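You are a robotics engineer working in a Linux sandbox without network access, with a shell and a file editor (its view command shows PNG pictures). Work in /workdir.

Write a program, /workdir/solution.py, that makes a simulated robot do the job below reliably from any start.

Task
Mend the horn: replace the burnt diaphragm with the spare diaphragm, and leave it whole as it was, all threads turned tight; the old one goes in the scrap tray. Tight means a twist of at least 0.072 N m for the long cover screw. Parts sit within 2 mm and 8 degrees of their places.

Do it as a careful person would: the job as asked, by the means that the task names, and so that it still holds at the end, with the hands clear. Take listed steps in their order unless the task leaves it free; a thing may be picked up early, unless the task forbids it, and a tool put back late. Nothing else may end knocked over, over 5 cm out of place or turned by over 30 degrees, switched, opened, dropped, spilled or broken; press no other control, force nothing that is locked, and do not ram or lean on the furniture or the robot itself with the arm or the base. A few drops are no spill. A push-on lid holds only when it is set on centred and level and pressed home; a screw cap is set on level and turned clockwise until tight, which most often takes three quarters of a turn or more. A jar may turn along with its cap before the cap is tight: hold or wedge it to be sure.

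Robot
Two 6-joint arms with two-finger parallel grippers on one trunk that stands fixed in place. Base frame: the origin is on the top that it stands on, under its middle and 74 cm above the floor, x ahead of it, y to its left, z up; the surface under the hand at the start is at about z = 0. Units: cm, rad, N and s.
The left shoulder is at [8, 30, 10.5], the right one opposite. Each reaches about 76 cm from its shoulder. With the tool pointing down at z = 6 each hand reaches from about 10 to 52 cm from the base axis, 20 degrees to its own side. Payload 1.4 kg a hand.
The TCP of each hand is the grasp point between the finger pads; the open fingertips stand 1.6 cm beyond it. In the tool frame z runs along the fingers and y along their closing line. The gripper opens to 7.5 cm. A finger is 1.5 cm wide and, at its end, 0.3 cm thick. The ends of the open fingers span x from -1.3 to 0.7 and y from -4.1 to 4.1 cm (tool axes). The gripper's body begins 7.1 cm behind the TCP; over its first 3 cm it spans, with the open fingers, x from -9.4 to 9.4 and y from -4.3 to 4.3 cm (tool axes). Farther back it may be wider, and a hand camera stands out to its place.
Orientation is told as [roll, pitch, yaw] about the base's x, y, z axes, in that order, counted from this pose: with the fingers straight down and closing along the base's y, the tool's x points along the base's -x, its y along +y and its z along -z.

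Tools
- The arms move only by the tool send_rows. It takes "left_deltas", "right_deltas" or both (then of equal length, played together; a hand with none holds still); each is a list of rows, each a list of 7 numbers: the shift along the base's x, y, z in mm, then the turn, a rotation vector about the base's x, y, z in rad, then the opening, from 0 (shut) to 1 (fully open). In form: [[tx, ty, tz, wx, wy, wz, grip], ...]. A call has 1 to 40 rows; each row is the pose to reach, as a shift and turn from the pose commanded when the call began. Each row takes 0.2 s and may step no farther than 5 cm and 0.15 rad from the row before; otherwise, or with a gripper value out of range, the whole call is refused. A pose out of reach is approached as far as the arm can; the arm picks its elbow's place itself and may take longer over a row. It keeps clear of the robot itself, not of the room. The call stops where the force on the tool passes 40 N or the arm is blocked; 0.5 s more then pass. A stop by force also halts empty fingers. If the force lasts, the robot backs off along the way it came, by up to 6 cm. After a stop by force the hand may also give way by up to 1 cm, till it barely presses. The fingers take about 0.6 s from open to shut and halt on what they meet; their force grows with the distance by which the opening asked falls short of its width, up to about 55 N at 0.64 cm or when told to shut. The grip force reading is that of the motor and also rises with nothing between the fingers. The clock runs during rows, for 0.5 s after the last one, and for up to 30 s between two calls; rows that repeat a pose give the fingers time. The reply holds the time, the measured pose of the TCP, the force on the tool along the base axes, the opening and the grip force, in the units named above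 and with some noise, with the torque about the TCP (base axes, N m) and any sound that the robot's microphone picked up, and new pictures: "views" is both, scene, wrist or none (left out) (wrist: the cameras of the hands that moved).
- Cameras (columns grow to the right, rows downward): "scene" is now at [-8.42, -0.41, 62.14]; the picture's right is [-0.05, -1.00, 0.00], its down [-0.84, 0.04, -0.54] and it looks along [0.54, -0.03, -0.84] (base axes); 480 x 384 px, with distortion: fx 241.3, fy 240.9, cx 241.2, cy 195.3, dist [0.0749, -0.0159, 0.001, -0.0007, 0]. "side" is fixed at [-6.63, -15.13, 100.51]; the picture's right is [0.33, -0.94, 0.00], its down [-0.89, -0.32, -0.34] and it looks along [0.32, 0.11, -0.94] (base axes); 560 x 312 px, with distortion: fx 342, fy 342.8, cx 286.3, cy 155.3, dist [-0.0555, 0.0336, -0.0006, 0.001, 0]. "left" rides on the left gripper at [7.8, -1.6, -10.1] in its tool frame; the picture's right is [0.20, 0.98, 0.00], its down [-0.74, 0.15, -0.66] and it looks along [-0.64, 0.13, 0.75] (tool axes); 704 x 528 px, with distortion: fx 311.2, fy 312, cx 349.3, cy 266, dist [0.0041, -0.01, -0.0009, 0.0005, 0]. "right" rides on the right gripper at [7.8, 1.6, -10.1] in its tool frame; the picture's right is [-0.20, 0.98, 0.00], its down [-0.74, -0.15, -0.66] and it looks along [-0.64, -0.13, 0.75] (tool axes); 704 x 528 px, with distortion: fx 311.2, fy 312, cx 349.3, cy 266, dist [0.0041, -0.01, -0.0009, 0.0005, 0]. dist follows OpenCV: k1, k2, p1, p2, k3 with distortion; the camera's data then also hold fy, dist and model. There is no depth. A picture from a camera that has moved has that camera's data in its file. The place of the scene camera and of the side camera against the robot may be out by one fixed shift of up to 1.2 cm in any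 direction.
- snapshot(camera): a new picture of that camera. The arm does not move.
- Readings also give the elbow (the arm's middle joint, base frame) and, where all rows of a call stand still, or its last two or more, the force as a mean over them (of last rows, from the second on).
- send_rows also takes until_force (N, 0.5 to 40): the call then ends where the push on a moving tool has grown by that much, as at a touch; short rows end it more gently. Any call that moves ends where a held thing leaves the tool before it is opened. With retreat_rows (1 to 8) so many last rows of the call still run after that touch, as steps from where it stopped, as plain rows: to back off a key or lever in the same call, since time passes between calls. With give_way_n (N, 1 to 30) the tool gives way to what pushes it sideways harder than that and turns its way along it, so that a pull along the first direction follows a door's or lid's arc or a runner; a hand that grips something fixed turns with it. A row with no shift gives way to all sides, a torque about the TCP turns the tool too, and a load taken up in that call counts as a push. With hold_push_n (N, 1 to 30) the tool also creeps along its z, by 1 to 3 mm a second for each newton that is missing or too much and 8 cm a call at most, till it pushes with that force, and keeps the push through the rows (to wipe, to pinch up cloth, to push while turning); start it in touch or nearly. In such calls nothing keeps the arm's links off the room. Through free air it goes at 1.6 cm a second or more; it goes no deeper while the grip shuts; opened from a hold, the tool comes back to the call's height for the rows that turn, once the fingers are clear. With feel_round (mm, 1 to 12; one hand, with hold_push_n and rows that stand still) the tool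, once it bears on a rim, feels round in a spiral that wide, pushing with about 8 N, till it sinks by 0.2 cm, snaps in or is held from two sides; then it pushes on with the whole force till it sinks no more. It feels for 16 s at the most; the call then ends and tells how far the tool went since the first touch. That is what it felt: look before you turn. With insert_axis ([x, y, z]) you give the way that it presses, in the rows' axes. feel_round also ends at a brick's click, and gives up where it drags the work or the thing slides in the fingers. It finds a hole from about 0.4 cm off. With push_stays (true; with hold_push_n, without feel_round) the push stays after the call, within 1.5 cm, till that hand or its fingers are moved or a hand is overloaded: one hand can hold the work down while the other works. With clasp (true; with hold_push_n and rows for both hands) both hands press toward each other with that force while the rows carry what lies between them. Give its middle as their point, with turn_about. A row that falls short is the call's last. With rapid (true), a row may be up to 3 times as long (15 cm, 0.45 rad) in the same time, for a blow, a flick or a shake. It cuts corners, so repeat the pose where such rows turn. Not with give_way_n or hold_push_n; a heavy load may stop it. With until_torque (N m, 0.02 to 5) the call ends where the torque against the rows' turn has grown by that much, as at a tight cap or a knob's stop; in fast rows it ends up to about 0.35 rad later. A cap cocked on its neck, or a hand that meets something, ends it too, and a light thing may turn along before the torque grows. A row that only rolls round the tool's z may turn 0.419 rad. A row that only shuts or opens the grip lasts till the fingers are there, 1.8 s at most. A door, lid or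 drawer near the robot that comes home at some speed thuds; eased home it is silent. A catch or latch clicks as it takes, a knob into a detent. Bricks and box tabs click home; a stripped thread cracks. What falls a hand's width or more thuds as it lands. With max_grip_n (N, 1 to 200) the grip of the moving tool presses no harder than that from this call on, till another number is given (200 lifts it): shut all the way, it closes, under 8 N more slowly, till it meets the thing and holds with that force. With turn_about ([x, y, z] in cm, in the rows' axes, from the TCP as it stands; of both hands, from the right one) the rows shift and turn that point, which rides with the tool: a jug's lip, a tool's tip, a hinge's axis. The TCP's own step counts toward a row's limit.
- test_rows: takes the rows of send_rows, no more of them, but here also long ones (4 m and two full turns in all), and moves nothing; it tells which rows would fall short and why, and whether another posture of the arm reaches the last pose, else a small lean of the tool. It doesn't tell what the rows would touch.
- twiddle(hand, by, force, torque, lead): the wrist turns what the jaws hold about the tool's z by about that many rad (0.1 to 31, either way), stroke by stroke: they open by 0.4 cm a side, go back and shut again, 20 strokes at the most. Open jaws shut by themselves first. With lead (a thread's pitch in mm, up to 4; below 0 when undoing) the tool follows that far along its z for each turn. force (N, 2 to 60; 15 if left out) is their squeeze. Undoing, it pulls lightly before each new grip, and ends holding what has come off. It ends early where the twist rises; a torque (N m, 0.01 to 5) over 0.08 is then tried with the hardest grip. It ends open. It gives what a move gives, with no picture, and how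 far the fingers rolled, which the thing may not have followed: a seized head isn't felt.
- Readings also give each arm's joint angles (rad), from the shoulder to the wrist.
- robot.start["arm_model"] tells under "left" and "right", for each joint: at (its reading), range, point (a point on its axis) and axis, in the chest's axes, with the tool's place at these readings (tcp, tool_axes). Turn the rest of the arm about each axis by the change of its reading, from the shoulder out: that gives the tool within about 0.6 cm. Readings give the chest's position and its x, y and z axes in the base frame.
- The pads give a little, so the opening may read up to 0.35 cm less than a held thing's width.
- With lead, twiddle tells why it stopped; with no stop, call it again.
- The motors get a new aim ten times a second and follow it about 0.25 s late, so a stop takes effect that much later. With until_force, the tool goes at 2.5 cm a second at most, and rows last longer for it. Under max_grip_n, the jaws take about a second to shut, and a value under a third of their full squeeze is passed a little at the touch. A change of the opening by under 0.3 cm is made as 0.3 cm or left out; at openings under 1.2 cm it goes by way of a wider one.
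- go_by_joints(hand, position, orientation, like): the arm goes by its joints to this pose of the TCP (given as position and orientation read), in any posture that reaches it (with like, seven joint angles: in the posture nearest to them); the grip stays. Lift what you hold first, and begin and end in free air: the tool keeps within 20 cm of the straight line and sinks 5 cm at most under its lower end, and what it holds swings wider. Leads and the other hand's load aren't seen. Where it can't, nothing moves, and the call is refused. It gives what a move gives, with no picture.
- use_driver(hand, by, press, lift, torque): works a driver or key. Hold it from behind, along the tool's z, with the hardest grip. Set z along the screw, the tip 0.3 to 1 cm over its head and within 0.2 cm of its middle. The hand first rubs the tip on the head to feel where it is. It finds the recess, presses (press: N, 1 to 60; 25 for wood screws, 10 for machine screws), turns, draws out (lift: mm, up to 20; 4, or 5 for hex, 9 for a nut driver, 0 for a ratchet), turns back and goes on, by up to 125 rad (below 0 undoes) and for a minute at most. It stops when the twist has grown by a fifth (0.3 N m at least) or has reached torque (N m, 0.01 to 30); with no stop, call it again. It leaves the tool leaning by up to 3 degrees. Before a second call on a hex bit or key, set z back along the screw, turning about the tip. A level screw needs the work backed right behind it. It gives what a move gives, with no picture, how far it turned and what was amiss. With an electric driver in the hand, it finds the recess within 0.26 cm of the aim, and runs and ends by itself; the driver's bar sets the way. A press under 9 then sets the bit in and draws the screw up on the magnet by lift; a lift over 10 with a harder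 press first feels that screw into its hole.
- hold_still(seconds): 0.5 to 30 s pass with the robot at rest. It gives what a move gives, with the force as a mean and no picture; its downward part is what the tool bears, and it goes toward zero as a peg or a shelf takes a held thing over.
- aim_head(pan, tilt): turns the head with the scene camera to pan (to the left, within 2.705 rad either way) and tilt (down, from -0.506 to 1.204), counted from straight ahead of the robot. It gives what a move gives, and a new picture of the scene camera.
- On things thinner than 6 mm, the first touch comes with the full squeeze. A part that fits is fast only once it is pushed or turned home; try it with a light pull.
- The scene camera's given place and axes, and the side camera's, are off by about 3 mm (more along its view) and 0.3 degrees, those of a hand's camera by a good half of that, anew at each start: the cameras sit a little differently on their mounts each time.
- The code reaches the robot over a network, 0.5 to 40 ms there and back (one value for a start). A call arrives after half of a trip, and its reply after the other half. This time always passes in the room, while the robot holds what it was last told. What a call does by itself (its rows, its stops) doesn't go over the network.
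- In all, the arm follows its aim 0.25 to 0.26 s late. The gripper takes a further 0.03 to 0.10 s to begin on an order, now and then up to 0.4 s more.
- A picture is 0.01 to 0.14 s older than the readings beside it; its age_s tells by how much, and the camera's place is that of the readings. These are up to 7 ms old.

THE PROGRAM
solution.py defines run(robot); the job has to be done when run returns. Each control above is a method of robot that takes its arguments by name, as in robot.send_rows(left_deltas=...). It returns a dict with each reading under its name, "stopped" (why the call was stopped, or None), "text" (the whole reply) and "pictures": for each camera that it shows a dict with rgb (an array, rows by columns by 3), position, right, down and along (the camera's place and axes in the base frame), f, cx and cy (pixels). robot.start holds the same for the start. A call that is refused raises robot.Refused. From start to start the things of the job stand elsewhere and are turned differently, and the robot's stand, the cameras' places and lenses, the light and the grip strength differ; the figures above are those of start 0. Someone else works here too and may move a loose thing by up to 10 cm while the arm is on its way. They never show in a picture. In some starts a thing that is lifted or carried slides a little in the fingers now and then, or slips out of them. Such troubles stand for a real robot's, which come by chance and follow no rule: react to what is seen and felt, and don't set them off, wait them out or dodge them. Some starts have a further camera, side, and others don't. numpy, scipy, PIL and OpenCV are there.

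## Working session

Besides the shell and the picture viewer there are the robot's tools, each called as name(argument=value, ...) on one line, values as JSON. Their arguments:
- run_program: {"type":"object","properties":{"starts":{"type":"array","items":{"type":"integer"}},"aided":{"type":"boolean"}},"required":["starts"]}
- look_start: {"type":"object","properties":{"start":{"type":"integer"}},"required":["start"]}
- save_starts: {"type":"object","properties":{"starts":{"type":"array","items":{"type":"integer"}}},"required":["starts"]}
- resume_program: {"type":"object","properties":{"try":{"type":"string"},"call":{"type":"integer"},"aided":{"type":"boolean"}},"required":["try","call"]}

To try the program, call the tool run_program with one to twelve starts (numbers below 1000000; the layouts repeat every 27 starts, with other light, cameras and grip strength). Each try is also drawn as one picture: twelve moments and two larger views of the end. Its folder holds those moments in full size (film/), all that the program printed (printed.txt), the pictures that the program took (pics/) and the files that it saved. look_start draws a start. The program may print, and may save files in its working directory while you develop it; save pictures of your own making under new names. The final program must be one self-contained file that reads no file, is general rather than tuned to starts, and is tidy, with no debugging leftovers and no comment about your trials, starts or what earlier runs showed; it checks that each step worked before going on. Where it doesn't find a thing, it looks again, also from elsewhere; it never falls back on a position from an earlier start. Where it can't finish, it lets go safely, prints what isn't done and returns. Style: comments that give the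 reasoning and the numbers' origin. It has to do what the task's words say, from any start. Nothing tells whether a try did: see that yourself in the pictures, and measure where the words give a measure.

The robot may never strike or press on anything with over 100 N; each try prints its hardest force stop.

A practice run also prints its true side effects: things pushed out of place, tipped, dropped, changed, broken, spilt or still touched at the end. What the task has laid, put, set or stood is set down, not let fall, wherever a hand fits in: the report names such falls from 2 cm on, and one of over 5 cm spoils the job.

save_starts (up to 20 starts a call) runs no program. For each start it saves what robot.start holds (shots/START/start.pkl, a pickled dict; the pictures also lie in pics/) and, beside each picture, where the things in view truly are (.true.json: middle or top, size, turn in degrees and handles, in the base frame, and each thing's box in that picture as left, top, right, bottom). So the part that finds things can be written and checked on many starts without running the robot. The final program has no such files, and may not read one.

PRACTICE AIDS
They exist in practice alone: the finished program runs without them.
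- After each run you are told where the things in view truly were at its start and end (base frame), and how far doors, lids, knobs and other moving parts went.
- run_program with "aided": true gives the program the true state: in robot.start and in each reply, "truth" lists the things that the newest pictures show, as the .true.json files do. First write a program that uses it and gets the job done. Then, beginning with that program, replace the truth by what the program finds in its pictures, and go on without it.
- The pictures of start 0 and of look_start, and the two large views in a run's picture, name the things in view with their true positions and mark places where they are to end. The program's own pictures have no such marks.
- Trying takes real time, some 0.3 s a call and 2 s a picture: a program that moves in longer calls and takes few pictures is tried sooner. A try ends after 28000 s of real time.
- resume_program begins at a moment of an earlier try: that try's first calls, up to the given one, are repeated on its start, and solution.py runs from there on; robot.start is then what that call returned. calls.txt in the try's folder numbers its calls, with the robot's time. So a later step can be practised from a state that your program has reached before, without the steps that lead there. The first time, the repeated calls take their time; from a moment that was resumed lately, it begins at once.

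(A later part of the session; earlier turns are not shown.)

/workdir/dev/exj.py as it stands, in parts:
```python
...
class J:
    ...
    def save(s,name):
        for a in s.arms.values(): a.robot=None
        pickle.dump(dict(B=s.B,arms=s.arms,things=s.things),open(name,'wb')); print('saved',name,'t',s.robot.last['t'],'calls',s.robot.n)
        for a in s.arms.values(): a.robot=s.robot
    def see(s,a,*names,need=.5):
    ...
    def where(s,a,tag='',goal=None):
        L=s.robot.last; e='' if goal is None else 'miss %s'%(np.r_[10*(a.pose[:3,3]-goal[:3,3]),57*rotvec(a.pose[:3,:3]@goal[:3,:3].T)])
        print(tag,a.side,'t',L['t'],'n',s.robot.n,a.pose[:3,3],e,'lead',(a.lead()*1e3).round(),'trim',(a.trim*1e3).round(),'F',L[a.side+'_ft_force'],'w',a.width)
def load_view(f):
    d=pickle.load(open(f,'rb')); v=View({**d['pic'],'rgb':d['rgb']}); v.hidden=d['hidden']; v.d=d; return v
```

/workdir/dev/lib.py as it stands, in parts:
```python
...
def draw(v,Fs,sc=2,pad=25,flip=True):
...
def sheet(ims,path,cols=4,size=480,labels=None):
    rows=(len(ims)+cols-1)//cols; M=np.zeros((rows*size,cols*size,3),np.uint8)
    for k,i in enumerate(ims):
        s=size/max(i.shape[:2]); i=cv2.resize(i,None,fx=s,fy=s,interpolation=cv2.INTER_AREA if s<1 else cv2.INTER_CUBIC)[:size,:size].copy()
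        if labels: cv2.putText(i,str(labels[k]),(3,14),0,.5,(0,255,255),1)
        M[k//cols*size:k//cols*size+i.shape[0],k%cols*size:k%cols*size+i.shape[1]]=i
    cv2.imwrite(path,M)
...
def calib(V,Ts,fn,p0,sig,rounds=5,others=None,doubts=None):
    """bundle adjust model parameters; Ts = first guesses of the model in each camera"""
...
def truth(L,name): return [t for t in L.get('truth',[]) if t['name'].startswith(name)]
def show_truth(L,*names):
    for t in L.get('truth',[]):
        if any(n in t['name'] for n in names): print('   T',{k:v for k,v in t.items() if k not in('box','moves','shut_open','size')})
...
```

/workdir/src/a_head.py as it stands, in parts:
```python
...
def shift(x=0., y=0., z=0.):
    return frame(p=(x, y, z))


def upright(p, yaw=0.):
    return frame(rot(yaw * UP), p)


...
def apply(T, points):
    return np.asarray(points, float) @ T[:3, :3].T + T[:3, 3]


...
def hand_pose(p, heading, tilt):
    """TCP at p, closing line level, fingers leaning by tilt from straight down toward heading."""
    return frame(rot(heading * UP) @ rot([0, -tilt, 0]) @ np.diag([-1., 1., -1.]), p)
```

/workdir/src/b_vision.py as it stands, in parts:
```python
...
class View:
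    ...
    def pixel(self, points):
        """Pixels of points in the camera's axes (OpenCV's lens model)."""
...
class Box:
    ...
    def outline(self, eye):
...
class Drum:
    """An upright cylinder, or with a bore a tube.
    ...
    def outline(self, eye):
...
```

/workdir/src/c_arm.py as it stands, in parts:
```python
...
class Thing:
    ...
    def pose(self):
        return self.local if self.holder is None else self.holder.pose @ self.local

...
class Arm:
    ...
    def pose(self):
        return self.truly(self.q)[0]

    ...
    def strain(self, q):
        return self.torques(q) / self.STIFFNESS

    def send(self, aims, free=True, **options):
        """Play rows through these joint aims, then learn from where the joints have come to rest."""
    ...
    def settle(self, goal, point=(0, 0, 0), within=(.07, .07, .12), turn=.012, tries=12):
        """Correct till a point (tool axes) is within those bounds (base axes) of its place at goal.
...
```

resume_program(try="runs/013_start0", call=77, aided=true)

```text
start 0: the program ran to its end; ended at 90 s after 16 calls; force stops 0; side effects: hn drivers power is still touched; picture: runs/014_start0/film.png
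truly, at the start (base frame, cm): spare diaphragm middle [18.2, -11.6, 0.8], turned 173.0 degrees; blue driver cover middle [38.2, -10.0, 9.8], turned -90.0 degrees; scrap top [38.8, 18.0, 0.4], turned -90.0 degrees; way bar (green end pushed in: it drives in; red: o middle [43.6, -42.7, 10.8], slid to -0.5 (shut -0.5, open 0.5); electric cross screwdriver middle [43.6, -43.1, 15.9], turned -13.0 degrees; electric cross screwdriver shaft middle [43.5, -43.2, 5.5], turned to 0.1 degrees (shut 0.0, open 360.0); scrap tray middle [38.8, 18.0, 1.5], turned -90.0 degrees; pink packing pad middle [28.3, -28.0, 0.4], turned -90.0 degrees; tool block middle [47.6, -44.2, 3.5], turned -13.0 degrees; cross screwdriver middle [51.6, -45.1, 10.1], turned -13.0 degrees; spirit bottle middle [23.3, -38.0, 4.1], turned -91.0 degrees; speaker horn middle [37.8, -10.0, 4.2], turned -90.0 degrees; leaflet middle [58.5, -14.1, 13.3], turned -89.0 degrees; screw block middle [26.8, 6.0, 1.3], turned -90.0 degrees
truly, at the end (base frame, cm): spare diaphragm middle [18.2, -11.6, 0.8], turned 173.0 degrees; blue driver cover middle [38.2, -10.0, 9.8], turned -90.0 degrees; long cover screw middle [41.9, -10.0, 9.0], turned -90.0 degrees; long cover screw middle [35.8, -6.4, 9.0], turned -90.0 degrees; long cover screw middle [35.8, -13.6, 9.4], turned -75.0 degrees; scrap top [38.8, 18.0, 0.4], turned -90.0 degrees; electric cross screwdriver middle [35.1, -14.9, 27.0], turned 26.0 degrees; way bar (green end pushed in: it drives in; red: o middle [34.9, -14.5, 22.0], slid to -0.5 (shut -0.5, open 0.5); electric cross screwdriver shaft middle [35.2, -14.9, 16.6], turned to 4034.4 degrees (shut 0.0, open 360.0); screw block middle [26.8, 6.0, 1.3], turned -90.0 degrees; speaker horn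 middle [37.8, -10.0, 4.2], turned -90.0 degrees; scrap tray middle [38.8, 18.0, 1.5], turned -90.0 degrees; leaflet middle [58.5, -14.1, 13.3], turned -89.0 degrees; pink packing pad middle [28.3, -28.0, 0.4], turned -90.0 degrees; spirit bottle middle [23.3, -38.0, 4.1], turned -91.0 degrees; cross screwdriver middle [51.5, -45.1, 10.1], turned -13.0 degrees
truly, parts that move: way bar (green end pushed in: it drives in; red: o slides from -5 (shut) to 5 (open) mm: -5 at the start, -5 to -5 on the way, -5 at the end; electric cross screwdriver shaft turns from 0 (shut) to 360 (open) degrees: 0.1 at the start, 0.1 to 4034.4 on the way, 4034.4 at the end
 [-0.1, -0.5, -3.6] []
10.9 t 84.3 TIP [ 35.63 -13.39  10.84] [-0.05 -0.31] true ([35.8, -13.6, 10.9], [0.0, 0.0], 4034.4) screw ([35.8, -13.6, 9.4], -80.0, 0) lead [  3.  18. -21.  14.   7.   1.] F [-2.2, -1.9, -7.1] []
11.3 t 85.3 TIP [ 35.93 -13.54  11.27] [-0.4  -0.12] true ([36.0, -13.6, 11.3], [-0.01, 0.0], 4034.4) screw ([35.8, -13.6, 9.4], -75.0, 0) lead [ -1.  16. -20.  19.   4.  -3.] F [-2.7, -0.7, -6.0] []
11.7 t 86.2 TIP [ 35.95 -13.36  11.65] [-0.47 -0.22] true ([36.1, -13.5, 11.7], [-0.01, 0.0], 4034.4) screw ([35.8, -13.6, 9.4], -75.0, 0) lead [  3.  16. -22.  24.   4.   7.] F [-1.8, 0.1, -5.9] []
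0.3 t 87.2 TIP [ 36.02 -13.58  11.95] [-0.79 -0.4 ] true ([36.1, -13.6, 11.9], [-0.02, 0.0], 4034.4) screw ([35.8, -13.6, 9.4], -75.0, 0) lead [ -4. -10. -10.  21.  -6.  -6.] F [0.7, 2.1, -2.3] []
0.6 t 88.2 TIP [ 35.52 -14.    11.77] [-0.44 -0.21] true ([35.6, -14.1, 11.8], [-0.01, 0.0], 4034.4) screw ([35.8, -13.6, 9.4], -75.0, 0) lead [-3. -3.  3. 17. -2. -2.] F [1.7, 1.8, -0.5] []
1.0 t 89.1 TIP [ 35.38 -14.43  11.7 ] [-0.41 -0.15] true ([35.5, -14.5, 11.7], [-0.01, 0.0], 4034.4) screw ([35.8, -13.6, 9.4], -75.0, 0) lead [-0. -4.  1. 18. -1.  0.] F [2.4, 1.8, -0.5] []
1.5 t 90.1 TIP [ 35.16 -14.85  11.73] [-0.46 -0.25] true ([35.3, -14.9, 11.7], [-0.01, 0.0], 4034.4) screw ([35.8, -13.6, 9.4], -75.0, 0) lead [ 2. -3.  1. 20.  2.  1.] F [1.1, 2.7, -1.8] []
   T {'name': 'blue driver cover', 'centre': [38.2, -10.0, 9.8], 'yaw': -90.0, 'tilt': 0, 'foot_top_z': [7.8, 11.8]}
   T {'name': 'long cover screw', 'centre': [41.9, -10.0, 9.0], 'yaw': -90.0, 'tilt': 0, 'foot_top_z': [7.3, 10.7]}
   T {'name': 'long cover screw', 'centre': [35.8, -6.4, 9.0], 'yaw': -90.0, 'tilt': 0, 'foot_top_z': [7.3, 10.7]}
   T {'name': 'long cover screw', 'centre': [35.8, -13.6, 9.4], 'yaw': -75.0, 'tilt': 0, 'foot_top_z': [7.7, 11.1]}
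   T {'name': 'electric cross screwdriver', 'centre': [35.1, -14.9, 27.0], 'yaw': 26.0, 'tilt': 1, 'foot_top_z': [20.3, 33.8]}
   T {'name': 'electric cross screwdriver shaft', 'centre': [35.2, -14.9, 16.6], 'axis': [-0.01, 0.0, 1.0], 'pivot': [35.3, -14.9, 11.7], 'now': 4034.4}
   T {'name': 'screw block', 'centre': [26.8, 6.0, 1.3], 'yaw': -90.0, 'tilt': 0, 'foot_top_z': [0.0, 2.6]}
   T {'name': 'speaker horn', 'centre': [37.8, -10.0, 4.2], 'yaw': -90.0, 'tilt': 0, 'foot_top_z': [0.0, 8.3]}
   T {'name': 'cross screwdriver', 'centre': [51.5, -45.1, 10.1], 'yaw': -13.0, 'tilt': 1, 'foot_top_z': [0.6, 19.6]}
saved s4.pkl t 90.1 calls 16
```

```bash
cd /workdir && tail -1 runs/014_start0/calls.txt && cat > dev/steps.py <<'EOF'
from exj import *
t45=np.radians(45)
def sounds(o): return [l for l in o['text'].split('\n') if not l.startswith(('left','right','chest','head','t:'))]
class S(J):
    def setup(j):
        j.R,j.L=j.arms['right'],j.arms['left']
        for k,t in j.things.items(): setattr(j,k,t)
    def tip(j,tag='',k=None,snap=True):
        R,drv=j.R,j.driver; o=R.reply
        if snap: j.robot.snapshot(camera='left')
        S=j.robot.last; t=truth(S,'electric cross screwdriver shaft'); s=truth(S,'long cover')
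        if k is not None: s=[x for x in s if np.linalg.norm(x['centre'][:2]-apply(j.horn.pose,[*BOLTS[k],0])[:2])<2]
        print(tag,'t',o['t'],'TIP',drv.pose[:3,3],drv.pose[:2,2]*57,'true',t and (t[0]['pivot'],t[0]['now']),'screw',[(x['centre'],x['yaw']) for x in s],'F',o['right_ft_force'],o['right_ft_torque'],sounds(o))
    def above(j,k,z):
        p=apply(j.horn.pose,[*BOLTS[k],z]); d=p[:2]-j.R.points[0,:2]
        return upright(p,np.arctan2(d[1],d[0]))@inv(j.driver.local)
    def watch(j,k,az):
        p=apply(j.horn.pose,[*BOLTS[k]/2,0]); j.L.go(hand_pose(p+[-16*np.cos(az),-16*np.sin(az),17],az,t45)); j.see(j.L,'horn','cover','driver')
    def press(j,F,rows=3,q=None):
        R=j.R; R.forces['press']=(j.driver.local[:3,3],-UP*F); q=R.q if q is None else q
        R.send([q+R.trim+R.strain(q)]*rows,free=False)
    def screw(j,k,azs,top=10.7,secs=5):
        R,drv=j.R,j.driver
        R.go(shift(z=13.2-drv.pose[2,3])@R.pose,j.above(k,13.2),j.above(k,top+1),pace=1)
        for az in azs: j.watch(k,az)
        print(R.settle(j.above(k,top+.4),drv.local[:3,3])); j.tip('over',k)
        for z in (.1,-.15,-.35): R.go(j.above(k,top+z),pace=.3,free=False); j.tip(z,k,snap=z<-.3)
        q=R.q.copy()
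        for F in (3,6,9,12): j.press(F,2,q)
        for n in range(secs): j.press(13,3,q); j.tip('run',k)
        for F in (8,4,0): j.press(F,1,q)
        j.tip('eased',k)
        R.go(j.above(k,drv.pose[2,3]+.8),pace=.3,free=False); j.tip('up',k)
        out=np.r_[BOLTS[k]/4.1,0]; R.go(shift(*out)@R.pose,pace=.4); j.tip('aside',k)
EOF
cat > solution.py <<'EOF'
import sys; sys.path.insert(0,'/workdir/dev')
from steps import *
def run(robot):
    j=S(robot,'/workdir/runs/014_start0/s4.pkl'); j.setup(); R,L=j.R,j.L
    j.screw(1,(-1.5,-.6)); j.screw(0,(-.6,-1.5))
    R.go(shift(z=3)@R.pose,hand_pose([30,-34,31],0,t45))
    j.save('s5.pkl')
    H=j.horn.pose[:3,3]
    for az,r,z,t in ((-1.5,6,13,.8),(-1.05,6,13,.8),(-.6,6,13,.8),(-1.05,3,15,.6)):
        L.go(hand_pose(H+[-r*np.cos(az),-r*np.sin(az),z],az,t)); j.see(L,'horn','cover')
    show_truth(j.robot.last,'screw','horn','cover')
    j.save('s6.pkl')
EOF
```

```text
93 90.1 s snapshot
```

resume_program(try="runs/014_start0", call=93, aided=true)

```text
start 0: the program ran to its end; ended at 163 s after 92 calls; force stops 0; side effects: hn drivers power is still touched; picture: runs/015_start0/film.png
truly, at the start (base frame, cm): spare diaphragm middle [18.2, -11.6, 0.8], turned 173.0 degrees; blue driver cover middle [38.2, -10.0, 9.8], turned -90.0 degrees; scrap top [38.8, 18.0, 0.4], turned -90.0 degrees; way bar (green end pushed in: it drives in; red: o middle [43.6, -42.7, 10.8], slid to -0.5 (shut -0.5, open 0.5); electric cross screwdriver middle [43.6, -43.1, 15.9], turned -13.0 degrees; electric cross screwdriver shaft middle [43.5, -43.2, 5.5], turned to 0.1 degrees (shut 0.0, open 360.0); scrap tray middle [38.8, 18.0, 1.5], turned -90.0 degrees; pink packing pad middle [28.3, -28.0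, 0.4], turned -90.0 degrees; tool block middle [47.6, -44.2, 3.5], turned -13.0 degrees; cross screwdriver middle [51.6, -45.1, 10.1], turned -13.0 degrees; spirit bottle middle [23.3, -38.0, 4.1], turned -91.0 degrees; speaker horn middle [37.8, -10.0, 4.2], turned -90.0 degrees; leaflet middle [58.5, -14.1, 13.3], turned -89.0 degrees; screw block middle [26.8, 6.0, 1.3], turned -90.0 degrees
truly, at the end (base frame, cm): spare diaphragm middle [18.2, -11.6, 0.8], turned 173.0 degrees; blue driver cover middle [37.6, -10.5, 9.8], turned -89.0 degrees; long cover screw middle [41.3, -10.4, 9.0], turned -89.0 degrees; long cover screw middle [35.1, -7.0, 9.0], turned -88.0 degrees; long cover screw middle [35.3, -14.1, 9.4], turned -73.0 degrees; scrap top [38.8, 18.0, 0.4], turned -90.0 degrees; electric cross screwdriver middle [29.1, -33.8, 29.7], turned 0.0 degrees; way bar (green end pushed in: it drives in; red: o middle [29.5, -33.3, 24.7], slid to -0.5 (shut -0.5, open 0.5); electric cross screwdriver shaft middle [29.9, -33.8, 19.4], turned to 4652.7 degrees (shut 0.0, open 360.0); speaker horn middle [37.2, -10.5, 4.2], turned -89.0 degrees; screw block middle [26.8, 6.0, 1.3], turned -90.0 degrees; leaflet middle [58.5, -14.1, 13.3], turned -89.0 degrees; pink packing pad middle [28.3, -28.0, 0.4], turned -90.0 degrees; spirit bottle middle [23.3, -38.0, 4.1], turned -91.0 degrees; scrap tray middle [38.8, 18.0, 1.5], turned -90.0 degrees; cross screwdriver middle [51.5, -45.1, 10.1], turned -13.0 degrees
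truly, parts that move: way bar (green end pushed in: it drives in; red: o slides from -5 (shut) to 5 (open) mm: -5 at the start, -5 to -5 on the way, -5 at the end; electric cross screwdriver shaft turns from 0 (shut) to 360 (open) degrees: 0.1 at the start, 0.1 to 4652.7 on the way, 4652.7 at the end
.95 -9.68  9.35] [2.31 0.14] true ([41.8, -9.1, 9.3], 4652.7) screw [([41.3, -10.4, 9.0], -89.0)] F [-1.0, -0.5, -6.4] [0.04, -0.01, 0.01] []
up t 151.4 TIP [41.57 -9.92  9.79] [0.74 0.18] true ([42.4, -9.3, 9.8], 4652.7) screw [([41.3, -10.4, 9.0], -89.0)] F [2.2, 2.2, -1.9] [0.05, 0.01, -0.01] []
aside t 152.6 TIP [42.37 -9.76  9.89] [0.94 0.12] true ([43.3, -9.2, 9.9], 4652.7) screw [([41.3, -10.4, 9.0], -89.0)] F [-3.3, -0.5, -6.9] [0.07, -0.07, -0.05] []
saved s5.pkl t 155.9 calls 84
 see 4 left horn share 0.85 n 157 step [-2.27 -3.65  1.04 -0.11 -0.24 -0.32] sd [1.26 1.05 1.07 0.19 0.24 0.26]
 see 4 left cover share 0.54 n 63 step [-0.08  0.19  0.52 -0.13 -0.07  0.01] sd [0.32 0.4  0.36 0.2  0.18 0.31]
 see 5 left horn share 0.91 n 154 step [ 0.57  0.1   0.72 -0.11  0.01  0.23] sd [1.21 1.16 1.36 0.24 0.24 0.28]
 see 5 left cover share 0.51 n 58 step [-0.1   0.07  0.22 -0.03 -0.06  0.02] sd [0.33 0.37 0.34 0.19 0.18 0.32]
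 see 6 left horn share 0.88 n 155 step [ 0.06  1.18 -0.82  0.27  0.08 -0.05] sd [1.03 0.93 0.6  0.21 0.2  0.3 ]
 see 6 left cover share 0.37 n 43 step [ 0.03  0.01 -0.02 -0.01 -0.01  0.02] sd [0.33 0.33 0.32 0.19 0.19 0.32]
 see 7 left horn share 0.86 n 123 step [ 1.41  0.46  0.06 -0.17  0.12  0.26] sd [1.43 1.46 1.71 0.28 0.27 0.29]
 see 7 left cover share 0.44 n 48 step [ 0.2   0.15 -0.12 -0.04  0.03  0.13] sd [0.34 0.36 0.41 0.19 0.19 0.34]
   T {'name': 'blue driver cover', 'centre': [37.6, -10.5, 9.8], 'yaw': -89.0, 'tilt': 0, 'foot_top_z': [7.8, 11.8]}
   T {'name': 'long cover screw', 'centre': [41.3, -10.4, 9.0], 'yaw': -89.0, 'tilt': 0, 'foot_top_z': [7.3, 10.7]}
   T {'name': 'long cover screw', 'centre': [35.1, -7.0, 9.0], 'yaw': -88.0, 'tilt': 0, 'foot_top_z': [7.3, 10.7]}
   T {'name': 'long cover screw', 'centre': [35.3, -14.1, 9.4], 'yaw': -73.0, 'tilt': 0, 'foot_top_z': [7.7, 11.1]}
   T {'name': 'electric cross screwdriver', 'centre': [29.1, -33.8, 29.7], 'yaw': 0.0, 'tilt': 4, 'foot_top_z': [22.9, 36.6]}
   T {'name': 'electric cross screwdriver shaft', 'centre': [29.9, -33.8, 19.4], 'axis': [-0.08, 0.0, 1.0], 'pivot': [30.3, -33.8, 14.5], 'now': 4652.7}
   T {'name': 'speaker horn', 'centre': [37.2, -10.5, 4.2], 'yaw': -89.0, 'tilt': 0, 'foot_top_z': [0.0, 8.3]}
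   T {'name': 'screw block', 'centre': [26.8, 6.0, 1.3], 'yaw': -90.0, 'tilt': 0, 'foot_top_z': [0.0, 2.6]}
   T {'name': 'cross screwdriver', 'centre': [51.5, -45.1, 10.1], 'yaw': -13.0, 'tilt': 1, 'foot_top_z': [0.6, 19.6]}
saved s6.pkl t 162.6 calls 92
```

```bash
cd /workdir && cut -c1-230 runs/015_start0/printed.txt | head -60
```

```text
 see 0 left horn share 0.97 n 206 step [-1.29 -0.01 -0.59  0.04  0.12 -0.06] sd [1.   0.73 0.72 0.17 0.18 0.19]
 see 0 left cover share 0.61 n 65 step [ 0.13 -0.08  0.21 -0.03 -0.01 -0.02] sd [0.32 0.4  0.34 0.19 0.18 0.28]
 see 0 left driver share 0.87 n 54 step [-0.88 -0.34 -1.27  0.01  0.17 -0.03] sd [1.   1.17 1.37 0.24 0.31 0.32]
 see 1 left horn share 0.97 n 198 step [-0.4  -0.31 -0.03  0.09  0.14 -0.15] sd [2.34 2.13 2.06 0.34 0.29 0.41]
 see 1 left cover share 0.38 n 43 step [-0.07 -0.21 -0.08  0.01 -0.01 -0.01] sd [0.42 0.39 0.37 0.2  0.19 0.3 ]
 see 1 left driver share 1.00 n 56 step [-0.16 -0.74 -0.12  0.05 -0.02 -0.09] sd [0.66 0.97 0.5  0.24 0.23 0.32]
True
over t 102.4 TIP [35.66 -6.44 11.16] [-0.2  -0.24] true ([35.8, -6.7, 11.2], 4034.4) screw [([35.8, -6.4, 9.0], -90.0)] F [1.5, 0.5, -0.8] [-0.01, -0.02, 0.0] []
0.1 t 103.4 TIP [35.89 -6.27 10.61] [-0.17 -0.22] true ([36.1, -6.5, 10.7], 4034.4) screw [([35.8, -6.4, 9.0], -90.0)] F [-0.3, -0.5, -3.3] [0.0, 0.0, 0.01] []
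-0.15 t 104.1 TIP [35.93 -6.37 10.67] [-0.41 -0.4 ] true ([36.0, -6.5, 10.7], 4034.4) screw [([35.8, -6.4, 9.0], -90.0)] F [2.3, 3.5, -0.7] [0.01, -0.06, -0.06] []
-0.35 t 105.1 TIP [35.92 -6.23 10.55] [-0.51 -0.39] true ([36.1, -6.5, 10.6], 4034.4) screw [([35.8, -6.4, 9.0], -90.0)] F [1.2, 1.2, 3.8] [-0.2, 0.25, 0.01] []
run t 109.9 TIP [34.91 -6.36  7.69] [3.52 1.56] true ([35.7, -6.1, 7.8], 4464.6) screw [([35.2, -6.9, 9.0], -88.0)] F [2.8, 2.8, 0.0] [0.54, -0.43, 0.02] []
run t 111.1 TIP [34.91 -6.36  7.69] [3.52 1.56] true ([35.7, -6.1, 7.8], 4464.6) screw [([35.2, -6.9, 9.0], -88.0)] F [2.2, 2.4, 0.6] [0.43, -0.33, 0.0] []
run t 112.2 TIP [34.9  -6.36  7.69] [3.52 1.55] true ([35.7, -6.1, 7.8], 4464.6) screw [([35.2, -6.9, 9.0], -88.0)] F [1.7, 2.9, 0.0] [0.44, -0.29, -0.04] []
run t 113.4 TIP [34.9  -6.36  7.69] [3.52 1.55] true ([35.7, -6.1, 7.8], 4464.6) screw [([35.2, -6.9, 9.0], -88.0)] F [2.2, 3.1, 1.1] [0.39, -0.3, 0.03] []
run t 114.5 TIP [34.75 -6.25  7.71] [3.72 1.36] true ([35.5, -5.9, 7.8], 4557.2) screw [([35.2, -6.9, 9.0], -88.0)] F [1.2, 3.0, 2.8] [0.3, -0.13, -0.05] []
eased t 116.8 TIP [35.59 -5.95  9.23] [ 0.9  -0.28] true ([36.2, -5.5, 9.2], 4607.1) screw [([35.2, -6.9, 9.0], -88.0)] F [-0.2, -0.6, -6.8] [0.11, 0.04, 0.04] []
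up t 118.1 TIP [36.01 -6.11 10.  ] [-0.71 -0.47] true ([36.7, -5.7, 10.0], 4607.1) screw [([35.2, -6.9, 9.0], -88.0)] F [1.3, 1.3, -2.8] [0.05, -0.03, 0.04] []
aside t 119.3 TIP [35.57 -5.35  9.92] [-0.71 -0.56] true ([36.3, -5.1, 10.0], 4607.1) screw [([35.2, -6.9, 9.0], -88.0)] F [-0.3, -1.3, -2.0] [-0.01, 0.02, 0.05] []
 see 2 left horn share 0.77 n 160 step [-2.96 -2.92  0.2  -0.07 -0.01 -0.22] sd [0.71 0.79 1.13 0.19 0.17 0.2 ]
 see 2 left cover share 0.49 n 58 step [-0.12 -0.2  -0.03  0.01 -0.02 -0.03] sd [0.38 0.38 0.38 0.19 0.19 0.3 ]
 see 2 left driver share 0.04 n 2 step [ 0.2   0.04  0.55 -0.01 -0.08  0.  ] sd [1.13 1.21 1.4  0.24 0.31 0.32]
 see 3 left horn share 0.76 n 161 step [-1.58 -0.75 -0.78  0.04  0.13 -0.06] sd [2.22 1.75 1.86 0.29 0.35 0.35]
 see 3 left cover share 0.74 n 87 step [ 0.14  0.24  0.37 -0.07 -0.03  0.05] sd [0.35 0.54 0.44 0.22 0.21 0.31]
 see 3 left driver share 0.00 n 0 step [-0.01  0.   -0.   -0.   -0.   -0.  ] sd [1.15 1.24 1.4  0.25 0.33 0.33]
False
over t 135.7 TIP [ 41.92 -10.13  11.07] [-0.91  0.04] true ([42.6, -9.7, 11.0], 4607.1) screw [([41.4, -10.2, 9.0], -88.0)] F [4.6, 3.0, 2.1] [-0.03, -0.02, 0.0] []
0.1 t 136.6 TIP [41.81 -9.86 11.05] [-0.39 -0.25] true ([42.5, -9.4, 11.1], 4607.1) screw [([41.4, -10.2, 9.0], -88.0)] F [-3.2, -1.3, -5.6] [0.02, -0.1, 0.01] []
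-0.15 t 137.5 TIP [41.62 -9.97 10.46] [0.34 0.06] true ([42.3, -9.5, 10.5], 4607.1) screw [([41.4, -10.2, 9.0], -88.0)] F [1.2, 1.0, -1.6] [0.0, -0.01, 0.01] []
-0.35 t 138.3 TIP [ 41.61 -10.02  10.2 ] [0.47 0.14] true ([42.3, -9.5, 10.2], 4607.1) screw [([41.4, -10.2, 9.0], -88.0)] F [2.3, 1.6, -1.0] [0.0, -0.01, -0.02] []
run t 143.1 TIP [40.8  -9.62  8.1 ] [3.67 0.95] true ([41.7, -9.2, 8.3], 4607.1) screw [([41.4, -10.2, 9.0], -88.0)] F [2.2, 1.1, 1.7] [0.36, -0.38, -0.06] []
run t 144.3 TIP [40.68 -9.61  8.1 ] [3.81 0.88] true ([41.6, -9.2, 8.3], 4632.7) screw [([41.4, -10.2, 9.0], -88.0)] F [0.5, 1.1, 4.0] [0.21, -0.11, -0.04] []
run t 145.4 TIP [40.22 -9.8   7.95] [4.56 1.17] true ([41.3, -9.4, 8.1], 4652.7) screw [([41.3, -10.4, 9.0], -89.0)] F [3.0, 1.6, 0.3] [0.39, -0.44, 0.01] []
run t 146.6 TIP [40.22 -9.8   7.95] [4.56 1.17] true ([41.3, -9.4, 8.1], 4652.7) screw [([41.3, -10.4, 9.0], -89.0)] F [2.9, 1.6, -0.4] [0.38, -0.4, 0.02] []
run t 147.8 TIP [40.22 -9.8   7.95] [4.56 1.17] true ([41.3, -9.4, 8.1], 4652.7) screw [([41.3, -10.4, 9.0], -89.0)] F [1.8, 1.9, 1.3] [0.37, -0.38, -0.04] []
eased t 150.1 TIP [40.95 -9.68  9.35] [2.31 0.14] true ([41.8, -9.1, 9.3], 4652.7) screw [([41.3, -10.4, 9.0], -89.0)] F [-1.0, -0.5, -6.4] [0.04, -0.01, 0.01] []
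up t 151.4 TIP [41.57 -9.92  9.79] [0.74 0.18] true ([42.4, -9.3, 9.8], 4652.7) screw [([41.3, -10.4, 9.0], -89.0)] F [2.2, 2.2, -1.9] [0.05, 0.01, -0.01] []
aside t 152.6 TIP [42.37 -9.76  9.89] [0.94 0.12] true ([43.3, -9.2, 9.9], 4652.7) screw [([41.3, -10.4, 9.0], -89.0)] F [-3.3, -0.5, -6.9] [0.07, -0.07, -0.05] []
saved s5.pkl t 155.9 calls 84
 see 4 left horn share 0.85 n 157 step [-2.27 -3.65  1.04 -0.11 -0.24 -0.32] sd [1.26 1.05 1.07 0.19 0.24 0.26]
 see 4 left cover share 0.54 n 63 step [-0.08  0.19  0.52 -0.13 -0.07  0.01] sd [0.32 0.4  0.36 0.2  0.18 0.31]
 see 5 left horn share 0.91 n 154 step [ 0.57  0.1   0.72 -0.11  0.01  0.23] sd [1.21 1.16 1.36 0.24 0.24 0.28]
 see 5 left cover share 0.51 n 58 step [-0.1   0.07  0.22 -0.03 -0.06  0.02] sd [0.33 0.37 0.34 0.19 0.18 0.32]
 see 6 left horn share 0.88 n 155 step [ 0.06  1.18 -0.82  0.27  0.08 -0.05] sd [1.03 0.93 0.6  0.21 0.2  0.3 ]
 see 6 left cover share 0.37 n 43 step [ 0.03  0.01 -0.02 -0.01 -0.01  0.02] sd [0.33 0.33 0.32 0.19 0.19 0.32]
 see 7 left horn share 0.86 n 123 step [ 1.41  0.46  0.06 -0.17  0.12  0.26] sd [1.43 1.46 1.71 0.28 0.27 0.29]
 see 7 left cover share 0.44 n 48 step [ 0.2   0.15 -0.12 -0.04  0.03  0.13] sd [0.34 0.36 0.41 0.19 0.19 0.34]
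   T {'name': 'blue driver cover', 'centre': [37.6, -10.5, 9.8], 'yaw': -89.0, 'tilt': 0, 'foot_top_z': [7.8, 11.8]}
   T {'name': 'long cover screw', 'centre': [41.3, -10.4, 9.0], 'yaw': -89.0, 'tilt': 0, 'foot_top_z': [7.3, 10.7]}
   T {'name': 'long cover screw', 'centre': [35.1, -7.0, 9.0], 'yaw': -88.0, 'tilt': 0, 'foot_top_z': [7.3, 10.7]}
   T {'name': 'long cover screw', 'centre': [35.3, -14.1, 9.4], 'yaw': -73.0, 'tilt': 0, 'foot_top_z': [7.7, 11.1]}
   T {'name': 'electric cross screwdriver', 'centre': [29.1, -33.8, 29.7], 'yaw': 0.0, 'tilt': 4, 'foot_top_z': [22.9, 36.6]}
   T {'name': 'electric cross screwdriver shaft', 'centre': [29.9, -33.8, 19.4], 'axis': [-0.08, 0.0, 1.0], 'pivot': [30.3, -33.8, 14.5], 'now': 4652.7}
   T {'name': 'speaker horn', 'centre': [37.2, -10.5, 4.2], 'yaw': -89.0, 'tilt': 0, 'foot_top_z': [0.0, 8.3]}
   T {'name': 'screw block', 'centre': [26.8, 6.0, 1.3], 'yaw': -90.0, 'tilt': 0, 'foot_top_z': [0.0, 2.6]}
   T {'name': 'cross screwdriver', 'centre': [51.5, -45.1, 10.1], 'yaw': -13.0, 'tilt': 1, 'foot_top_z': [0.6, 19.6]}
saved s6.pkl t 162.6 calls 92
```

```bash
cd /workdir && cat > dev/t10.py <<'EOF'
from exj import *
ims=[]
for f in sys.argv[1:]:
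    v=load_view(f); P=v.d['poses']
    sc=6
    c=v.pixel(apply(P['driver'],[[0,0,5.]]))[0].astype(int)
    x0,y0=max(0,c[0]-80),max(0,c[1]-130)
    im=cv2.resize(np.clip(v.rgb[y0:y0+250,x0:x0+160,::-1]*1.3*np.where(v.hidden,.6,1)[y0:y0+250,x0:x0+160,None],0,255).astype(np.uint8),None,fx=sc,fy=sc,interpolation=cv2.INTER_CUBIC)
    for sol,T in ((DRIVER+[Drum('chrome',.3,(0,8.6),edges='s')],P['driver']),(COVER+[Drum('chrome',.42,(2.5,2.82),at,edges='tb',step=.15) for at in BOLTS],P['cover'])):
        pts=np.vstack([s.outline(inv(T)[:3,3]) for s in sol])[:,:3]
        for p in v.pixel(apply(T,pts)): cv2.circle(im,tuple(np.round((p-[x0,y0]+.5)*sc-.5).astype(int)),1,(0,255,255),-1)
    p=v.pixel(P['driver'][:3,3]); cv2.circle(im,tuple(np.round((p-[x0,y0]+.5)*sc-.5).astype(int)),2,(0,0,255),-1)
    ims.append(im[::-1,::-1]); print((v.d['cam']@P['driver'])[:3,3],[t for t in v.d['truth'] if 'shaft' in t['name']],v.d['cam'][:3,3])
cv2.imwrite('/workdir/v/a.png',cv2.resize(np.hstack(ims),None,fx=.78,fy=.78,interpolation=cv2.INTER_AREA))
EOF
cd dev && python3 t10.py ../runs/015_start0/view0[01].pkl
```

```text
[35.72 -6.54 11.46] [{'name': 'electric cross screwdriver shaft', 'centre': [35.8, -6.7, 16.4], 'moves': 'turns', 'axis': [0.0, 0.01, 1.0], 'pivot': [35.8, -6.8, 11.5], 'now': 4034.4, 'shut_open': [0.0, 360.0]}] [33.28 19.92 18.6 ]
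[35.73 -6.59 11.46] [{'name': 'electric cross screwdriver shaft', 'centre': [35.8, -6.7, 16.4], 'moves': 'turns', 'axis': [0.0, 0.01, 1.0], 'pivot': [35.8, -6.8, 11.5], 'now': 4034.4, 'shut_open': [0.0, 360.0]}] [12.34  6.9  18.38]
```

View /workdir/v/a.png

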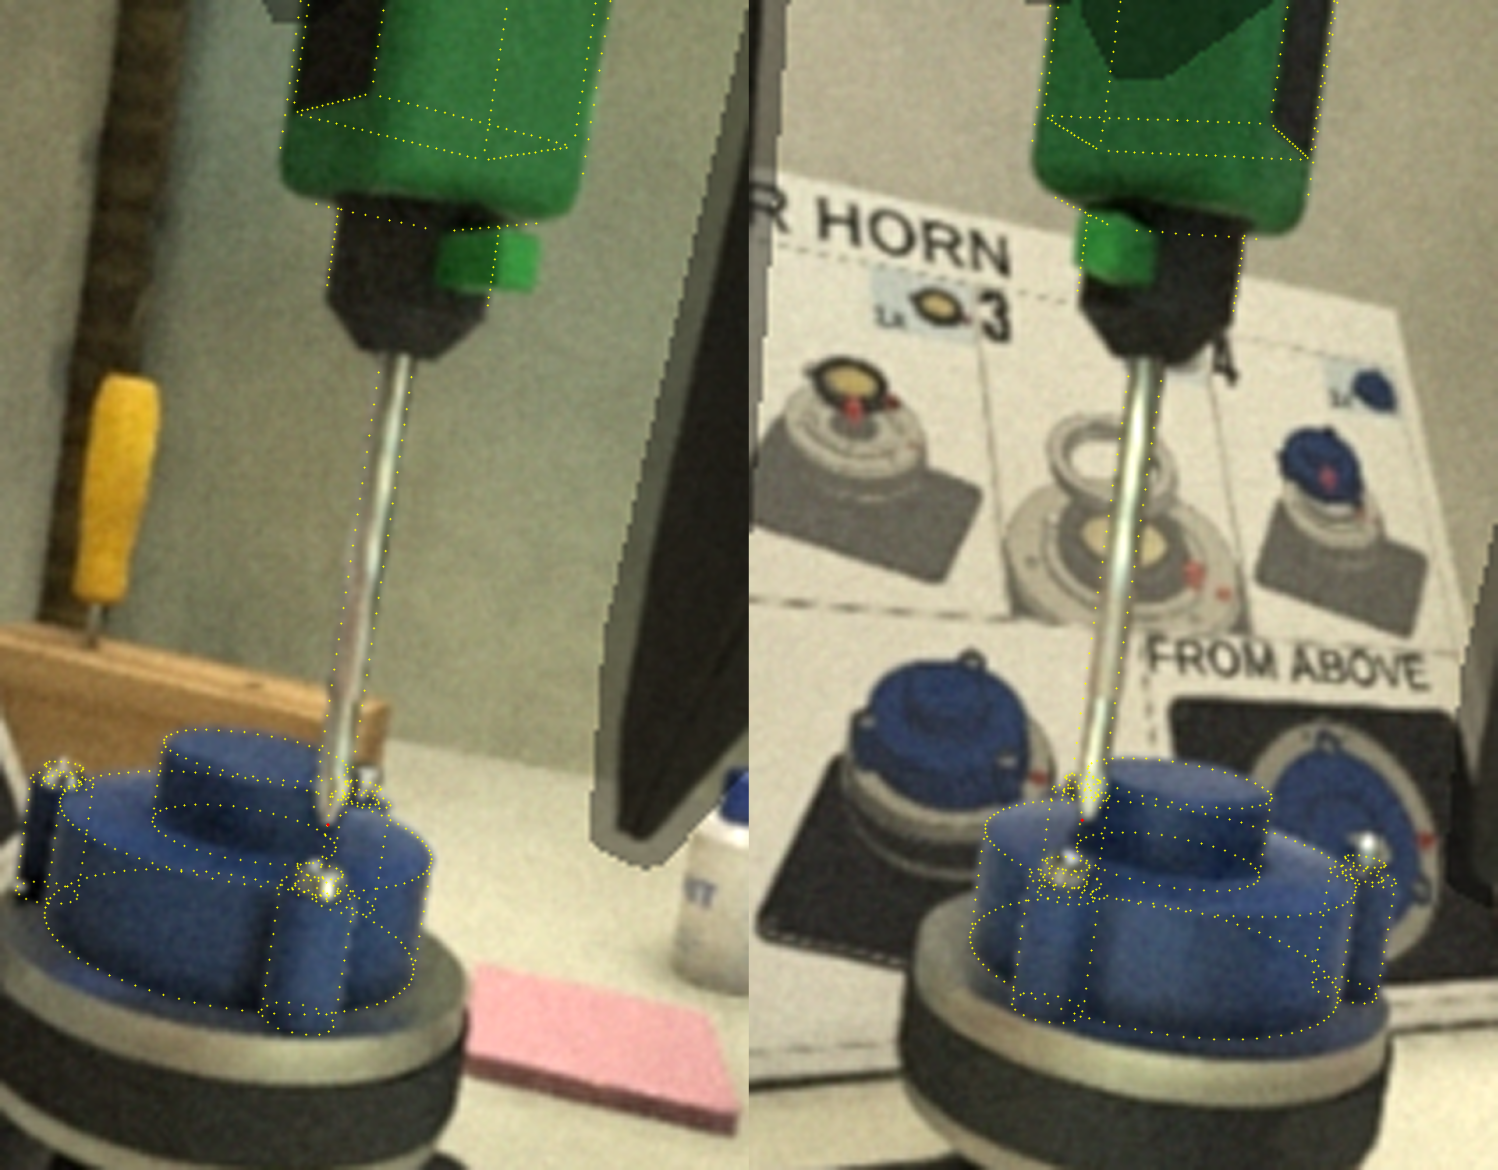

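```bash
cd /workdir && cat > dev/t11.py <<'EOF'
from exj import *
fs=['011_start0/view%02d'%k for k in (0,1,9,10,11)]+['012_start0/view%02d'%k for k in (0,1)]+['015_start0/view%02d'%k for k in (0,1,4,5,6,7)]
V=[load_view('/workdir/runs/%s.pkl'%f) for f in fs]
def model(p):
    B=[p['br']*np.array([np.cos(a), np.sin(a)]) for a in np.radians([0, 120, -120])]
    return [Box('black', p['bx'], p['by'], (0, p['bz']), trim=1, step=.5),
        Drum('black', 4.8, (0, 1.6), edges=''), Drum('black', 3., (0, 4.8), edges=''),
        Drum('steel', p['r1'], (p['z1'], p['z2'])), Drum('black', p['r2'], (p['z2'], p['z3'])), Drum('steel', p['r3'], (p['z3'], p['z4'])),
        Drum('red', p['dr'], (p['z4'], p['z4'] + .01), (0, p['dy']), edges='t', step=.15),
        Drum('blue', p['cr'], (p['z4'], p['cz'])), Drum('blue', p['kr'], (10., p['kz'])),
         *[Drum('blue', p['sr'], (p['z4'], p['sz']), at) for at in B],
         *[Drum('chrome', .42, (10.3, 10.62), at, edges='') for at in B]]
p0=dict(bx=6,by=8,bz=.4,r1=5.02,z1=4.8,z2=5.4,r2=5.2,z3=7,r3=5.,z4=7.8,dr=.4,dy=-4.4,cr=3.93,cz=10.18,kr=1.95,kz=11.7,sr=.68,sz=10.3,br=4.1)
others=[[(DRIVER,v.d['poses']['driver'])] for v in V]
p,F=calib(V,[v.d['poses']['horn'] for v in V],model,p0,{'*':.1,'bx':.02,'by':.02,'z4':.02,'br':.01},rounds=6,others=others)
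sheet([draw(v,f,sc=3,pad=8) for v,f in zip(V,F)][1:],'/workdir/v/a.png',cols=4,size=480)
for v,f in zip(V,F): print(gap(v.d['poses']['horn']@shift(z=10),f.pose@shift(z=10))*[10,10,10,57,57,57], np.sqrt(np.diag(f.doubt))*[10,10,10,57,57,57])
EOF
cd dev && python3 t11.py
```

```text
0 {'bx': 6.01, 'by': 8.02, 'bz': 0.39, 'r1': 5.02, 'z1': 4.79, 'z2': 5.41, 'r2': 5.2, 'z3': 7.0, 'r3': 5.0, 'z4': 7.77, 'dr': 0.36, 'dy': -4.45, 'cr': 3.91, 'cz': 10.21, 'kr': 1.92, 'kz': 11.73, 'sr': 0.7, 'sz': 10.29, 'br': 4.1} [0.94, 0.92, 0.89, 0.83, 0.78, 0.79, 0.89, 0.87, 0.75, 0.83, 0.8, 0.75, 0.78]
1 {'bx': 6.01, 'by': 8.02, 'bz': 0.39, 'r1': 5.02, 'z1': 4.78, 'z2': 5.41, 'r2': 5.2, 'z3': 7.0, 'r3': 5.0, 'z4': 7.77, 'dr': 0.36, 'dy': -4.45, 'cr': 3.91, 'cz': 10.21, 'kr': 1.91, 'kz': 11.74, 'sr': 0.7, 'sz': 10.28, 'br': 4.1} [0.95, 0.93, 0.91, 0.85, 0.79, 0.8, 0.91, 0.88, 0.77, 0.85, 0.82, 0.76, 0.78]
2 {'bx': 6.01, 'by': 8.02, 'bz': 0.39, 'r1': 5.01, 'z1': 4.78, 'z2': 5.41, 'r2': 5.2, 'z3': 7.0, 'r3': 5.0, 'z4': 7.77, 'dr': 0.36, 'dy': -4.45, 'cr': 3.91, 'cz': 10.21, 'kr': 1.91, 'kz': 11.74, 'sr': 0.7, 'sz': 10.28, 'br': 4.1} [0.95, 0.93, 0.91, 0.84, 0.79, 0.79, 0.91, 0.88, 0.77, 0.85, 0.82, 0.75, 0.78]
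3 {'bx': 6.01, 'by': 8.02, 'bz': 0.4, 'r1': 5.01, 'z1': 4.78, 'z2': 5.41, 'r2': 5.19, 'z3': 7.0, 'r3': 5.0, 'z4': 7.78, 'dr': 0.36, 'dy': -4.46, 'cr': 3.91, 'cz': 10.21, 'kr': 1.91, 'kz': 11.75, 'sr': 0.7, 'sz': 10.29, 'br': 4.1} [0.95, 0.93, 0.91, 0.84, 0.8, 0.8, 0.9, 0.88, 0.78, 0.83, 0.81, 0.76, 0.78]
4 {'bx': 6.0, 'by': 8.01, 'bz': 0.4, 'r1': 5.01, 'z1': 4.78, 'z2': 5.41, 'r2': 5.19, 'z3': 7.0, 'r3': 5.0, 'z4': 7.78, 'dr': 0.36, 'dy': -4.46, 'cr': 3.91, 'cz': 10.21, 'kr': 1.9, 'kz': 11.75, 'sr': 0.7, 'sz': 10.29, 'br': 4.1} [0.95, 0.93, 0.91, 0.84, 0.8, 0.79, 0.91, 0.88, 0.78, 0.83, 0.82, 0.76, 0.78]
5 {'bx': 6.0, 'by': 8.01, 'bz': 0.41, 'r1': 5.01, 'z1': 4.78, 'z2': 5.41, 'r2': 5.19, 'z3': 7.0, 'r3': 5.0, 'z4': 7.79, 'dr': 0.36, 'dy': -4.46, 'cr': 3.92, 'cz': 10.21, 'kr': 1.9, 'kz': 11.75, 'sr': 0.7, 'sz': 10.29, 'br': 4.1} [0.95, 0.93, 0.91, 0.84, 0.79, 0.79, 0.9, 0.88, 0.78, 0.83, 0.82, 0.76, 0.77]
sd {'bx': 0.009, 'by': 0.012, 'bz': 0.015, 'r1': 0.01, 'z1': 0.01, 'z2': 0.009, 'r2': 0.007, 'z3': 0.011, 'r3': 0.008, 'z4': 0.012, 'dr': 0.009, 'dy': 0.014, 'cr': 0.006, 'cz': 0.016, 'kr': 0.008, 'kz': 0.018, 'sr': 0.009, 'sz': 0.017, 'br': 0.008}
[-0.02  0.29 -0.31  0.04 -0.02 -0.03] [0.18 0.21 0.26 0.11 0.1  0.15]
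[ 0.25  0.24 -0.23 -0.07  0.14 -0.03] [0.2  0.13 0.17 0.08 0.1  0.16]
[-0.29 -0.15 -0.15 -0.08 -0.02  0.07] [0.09 0.31 0.14 0.16 0.07 0.15]
[-0.14 -0.12 -0.04 -0.02 -0.05  0.03] [0.13 0.26 0.16 0.13 0.08 0.15]
[ 0.33 -0.2  -0.02  0.12  0.32 -0.22] [0.22 0.15 0.17 0.08 0.1  0.16]
[ 0.32 -0.28 -0.1   0.13  0.31 -0.06] [0.36 0.15 0.2  0.08 0.13 0.21]
[ 0.    0.14 -0.01 -0.33  0.04 -0.02] [0.09 0.34 0.16 0.17 0.07 0.15]
[-0.08  0.15  0.01 -0.28  0.02 -0.02] [0.11 0.43 0.18 0.2  0.08 0.17]
[ 0.45 -0.33 -0.16  0.08  0.22 -0.1 ] [0.31 0.23 0.22 0.1  0.12 0.21]
[-0.23  0.17  0.17 -0.37 -0.18  1.98] [0.07 0.29 0.09 0.13 0.06 0.17]
[-0.2   0.35  0.26  0.07 -0.2   1.88] [0.11 0.23 0.11 0.11 0.06 0.17]
[-0.17  0.06  0.01  0.23  0.05  1.87] [0.2  0.1  0.11 0.06 0.1  0.25]
[ 0.12  0.25  0.11 -0.1  -0.04  1.61] [0.12 0.22 0.15 0.13 0.07 0.15]
```

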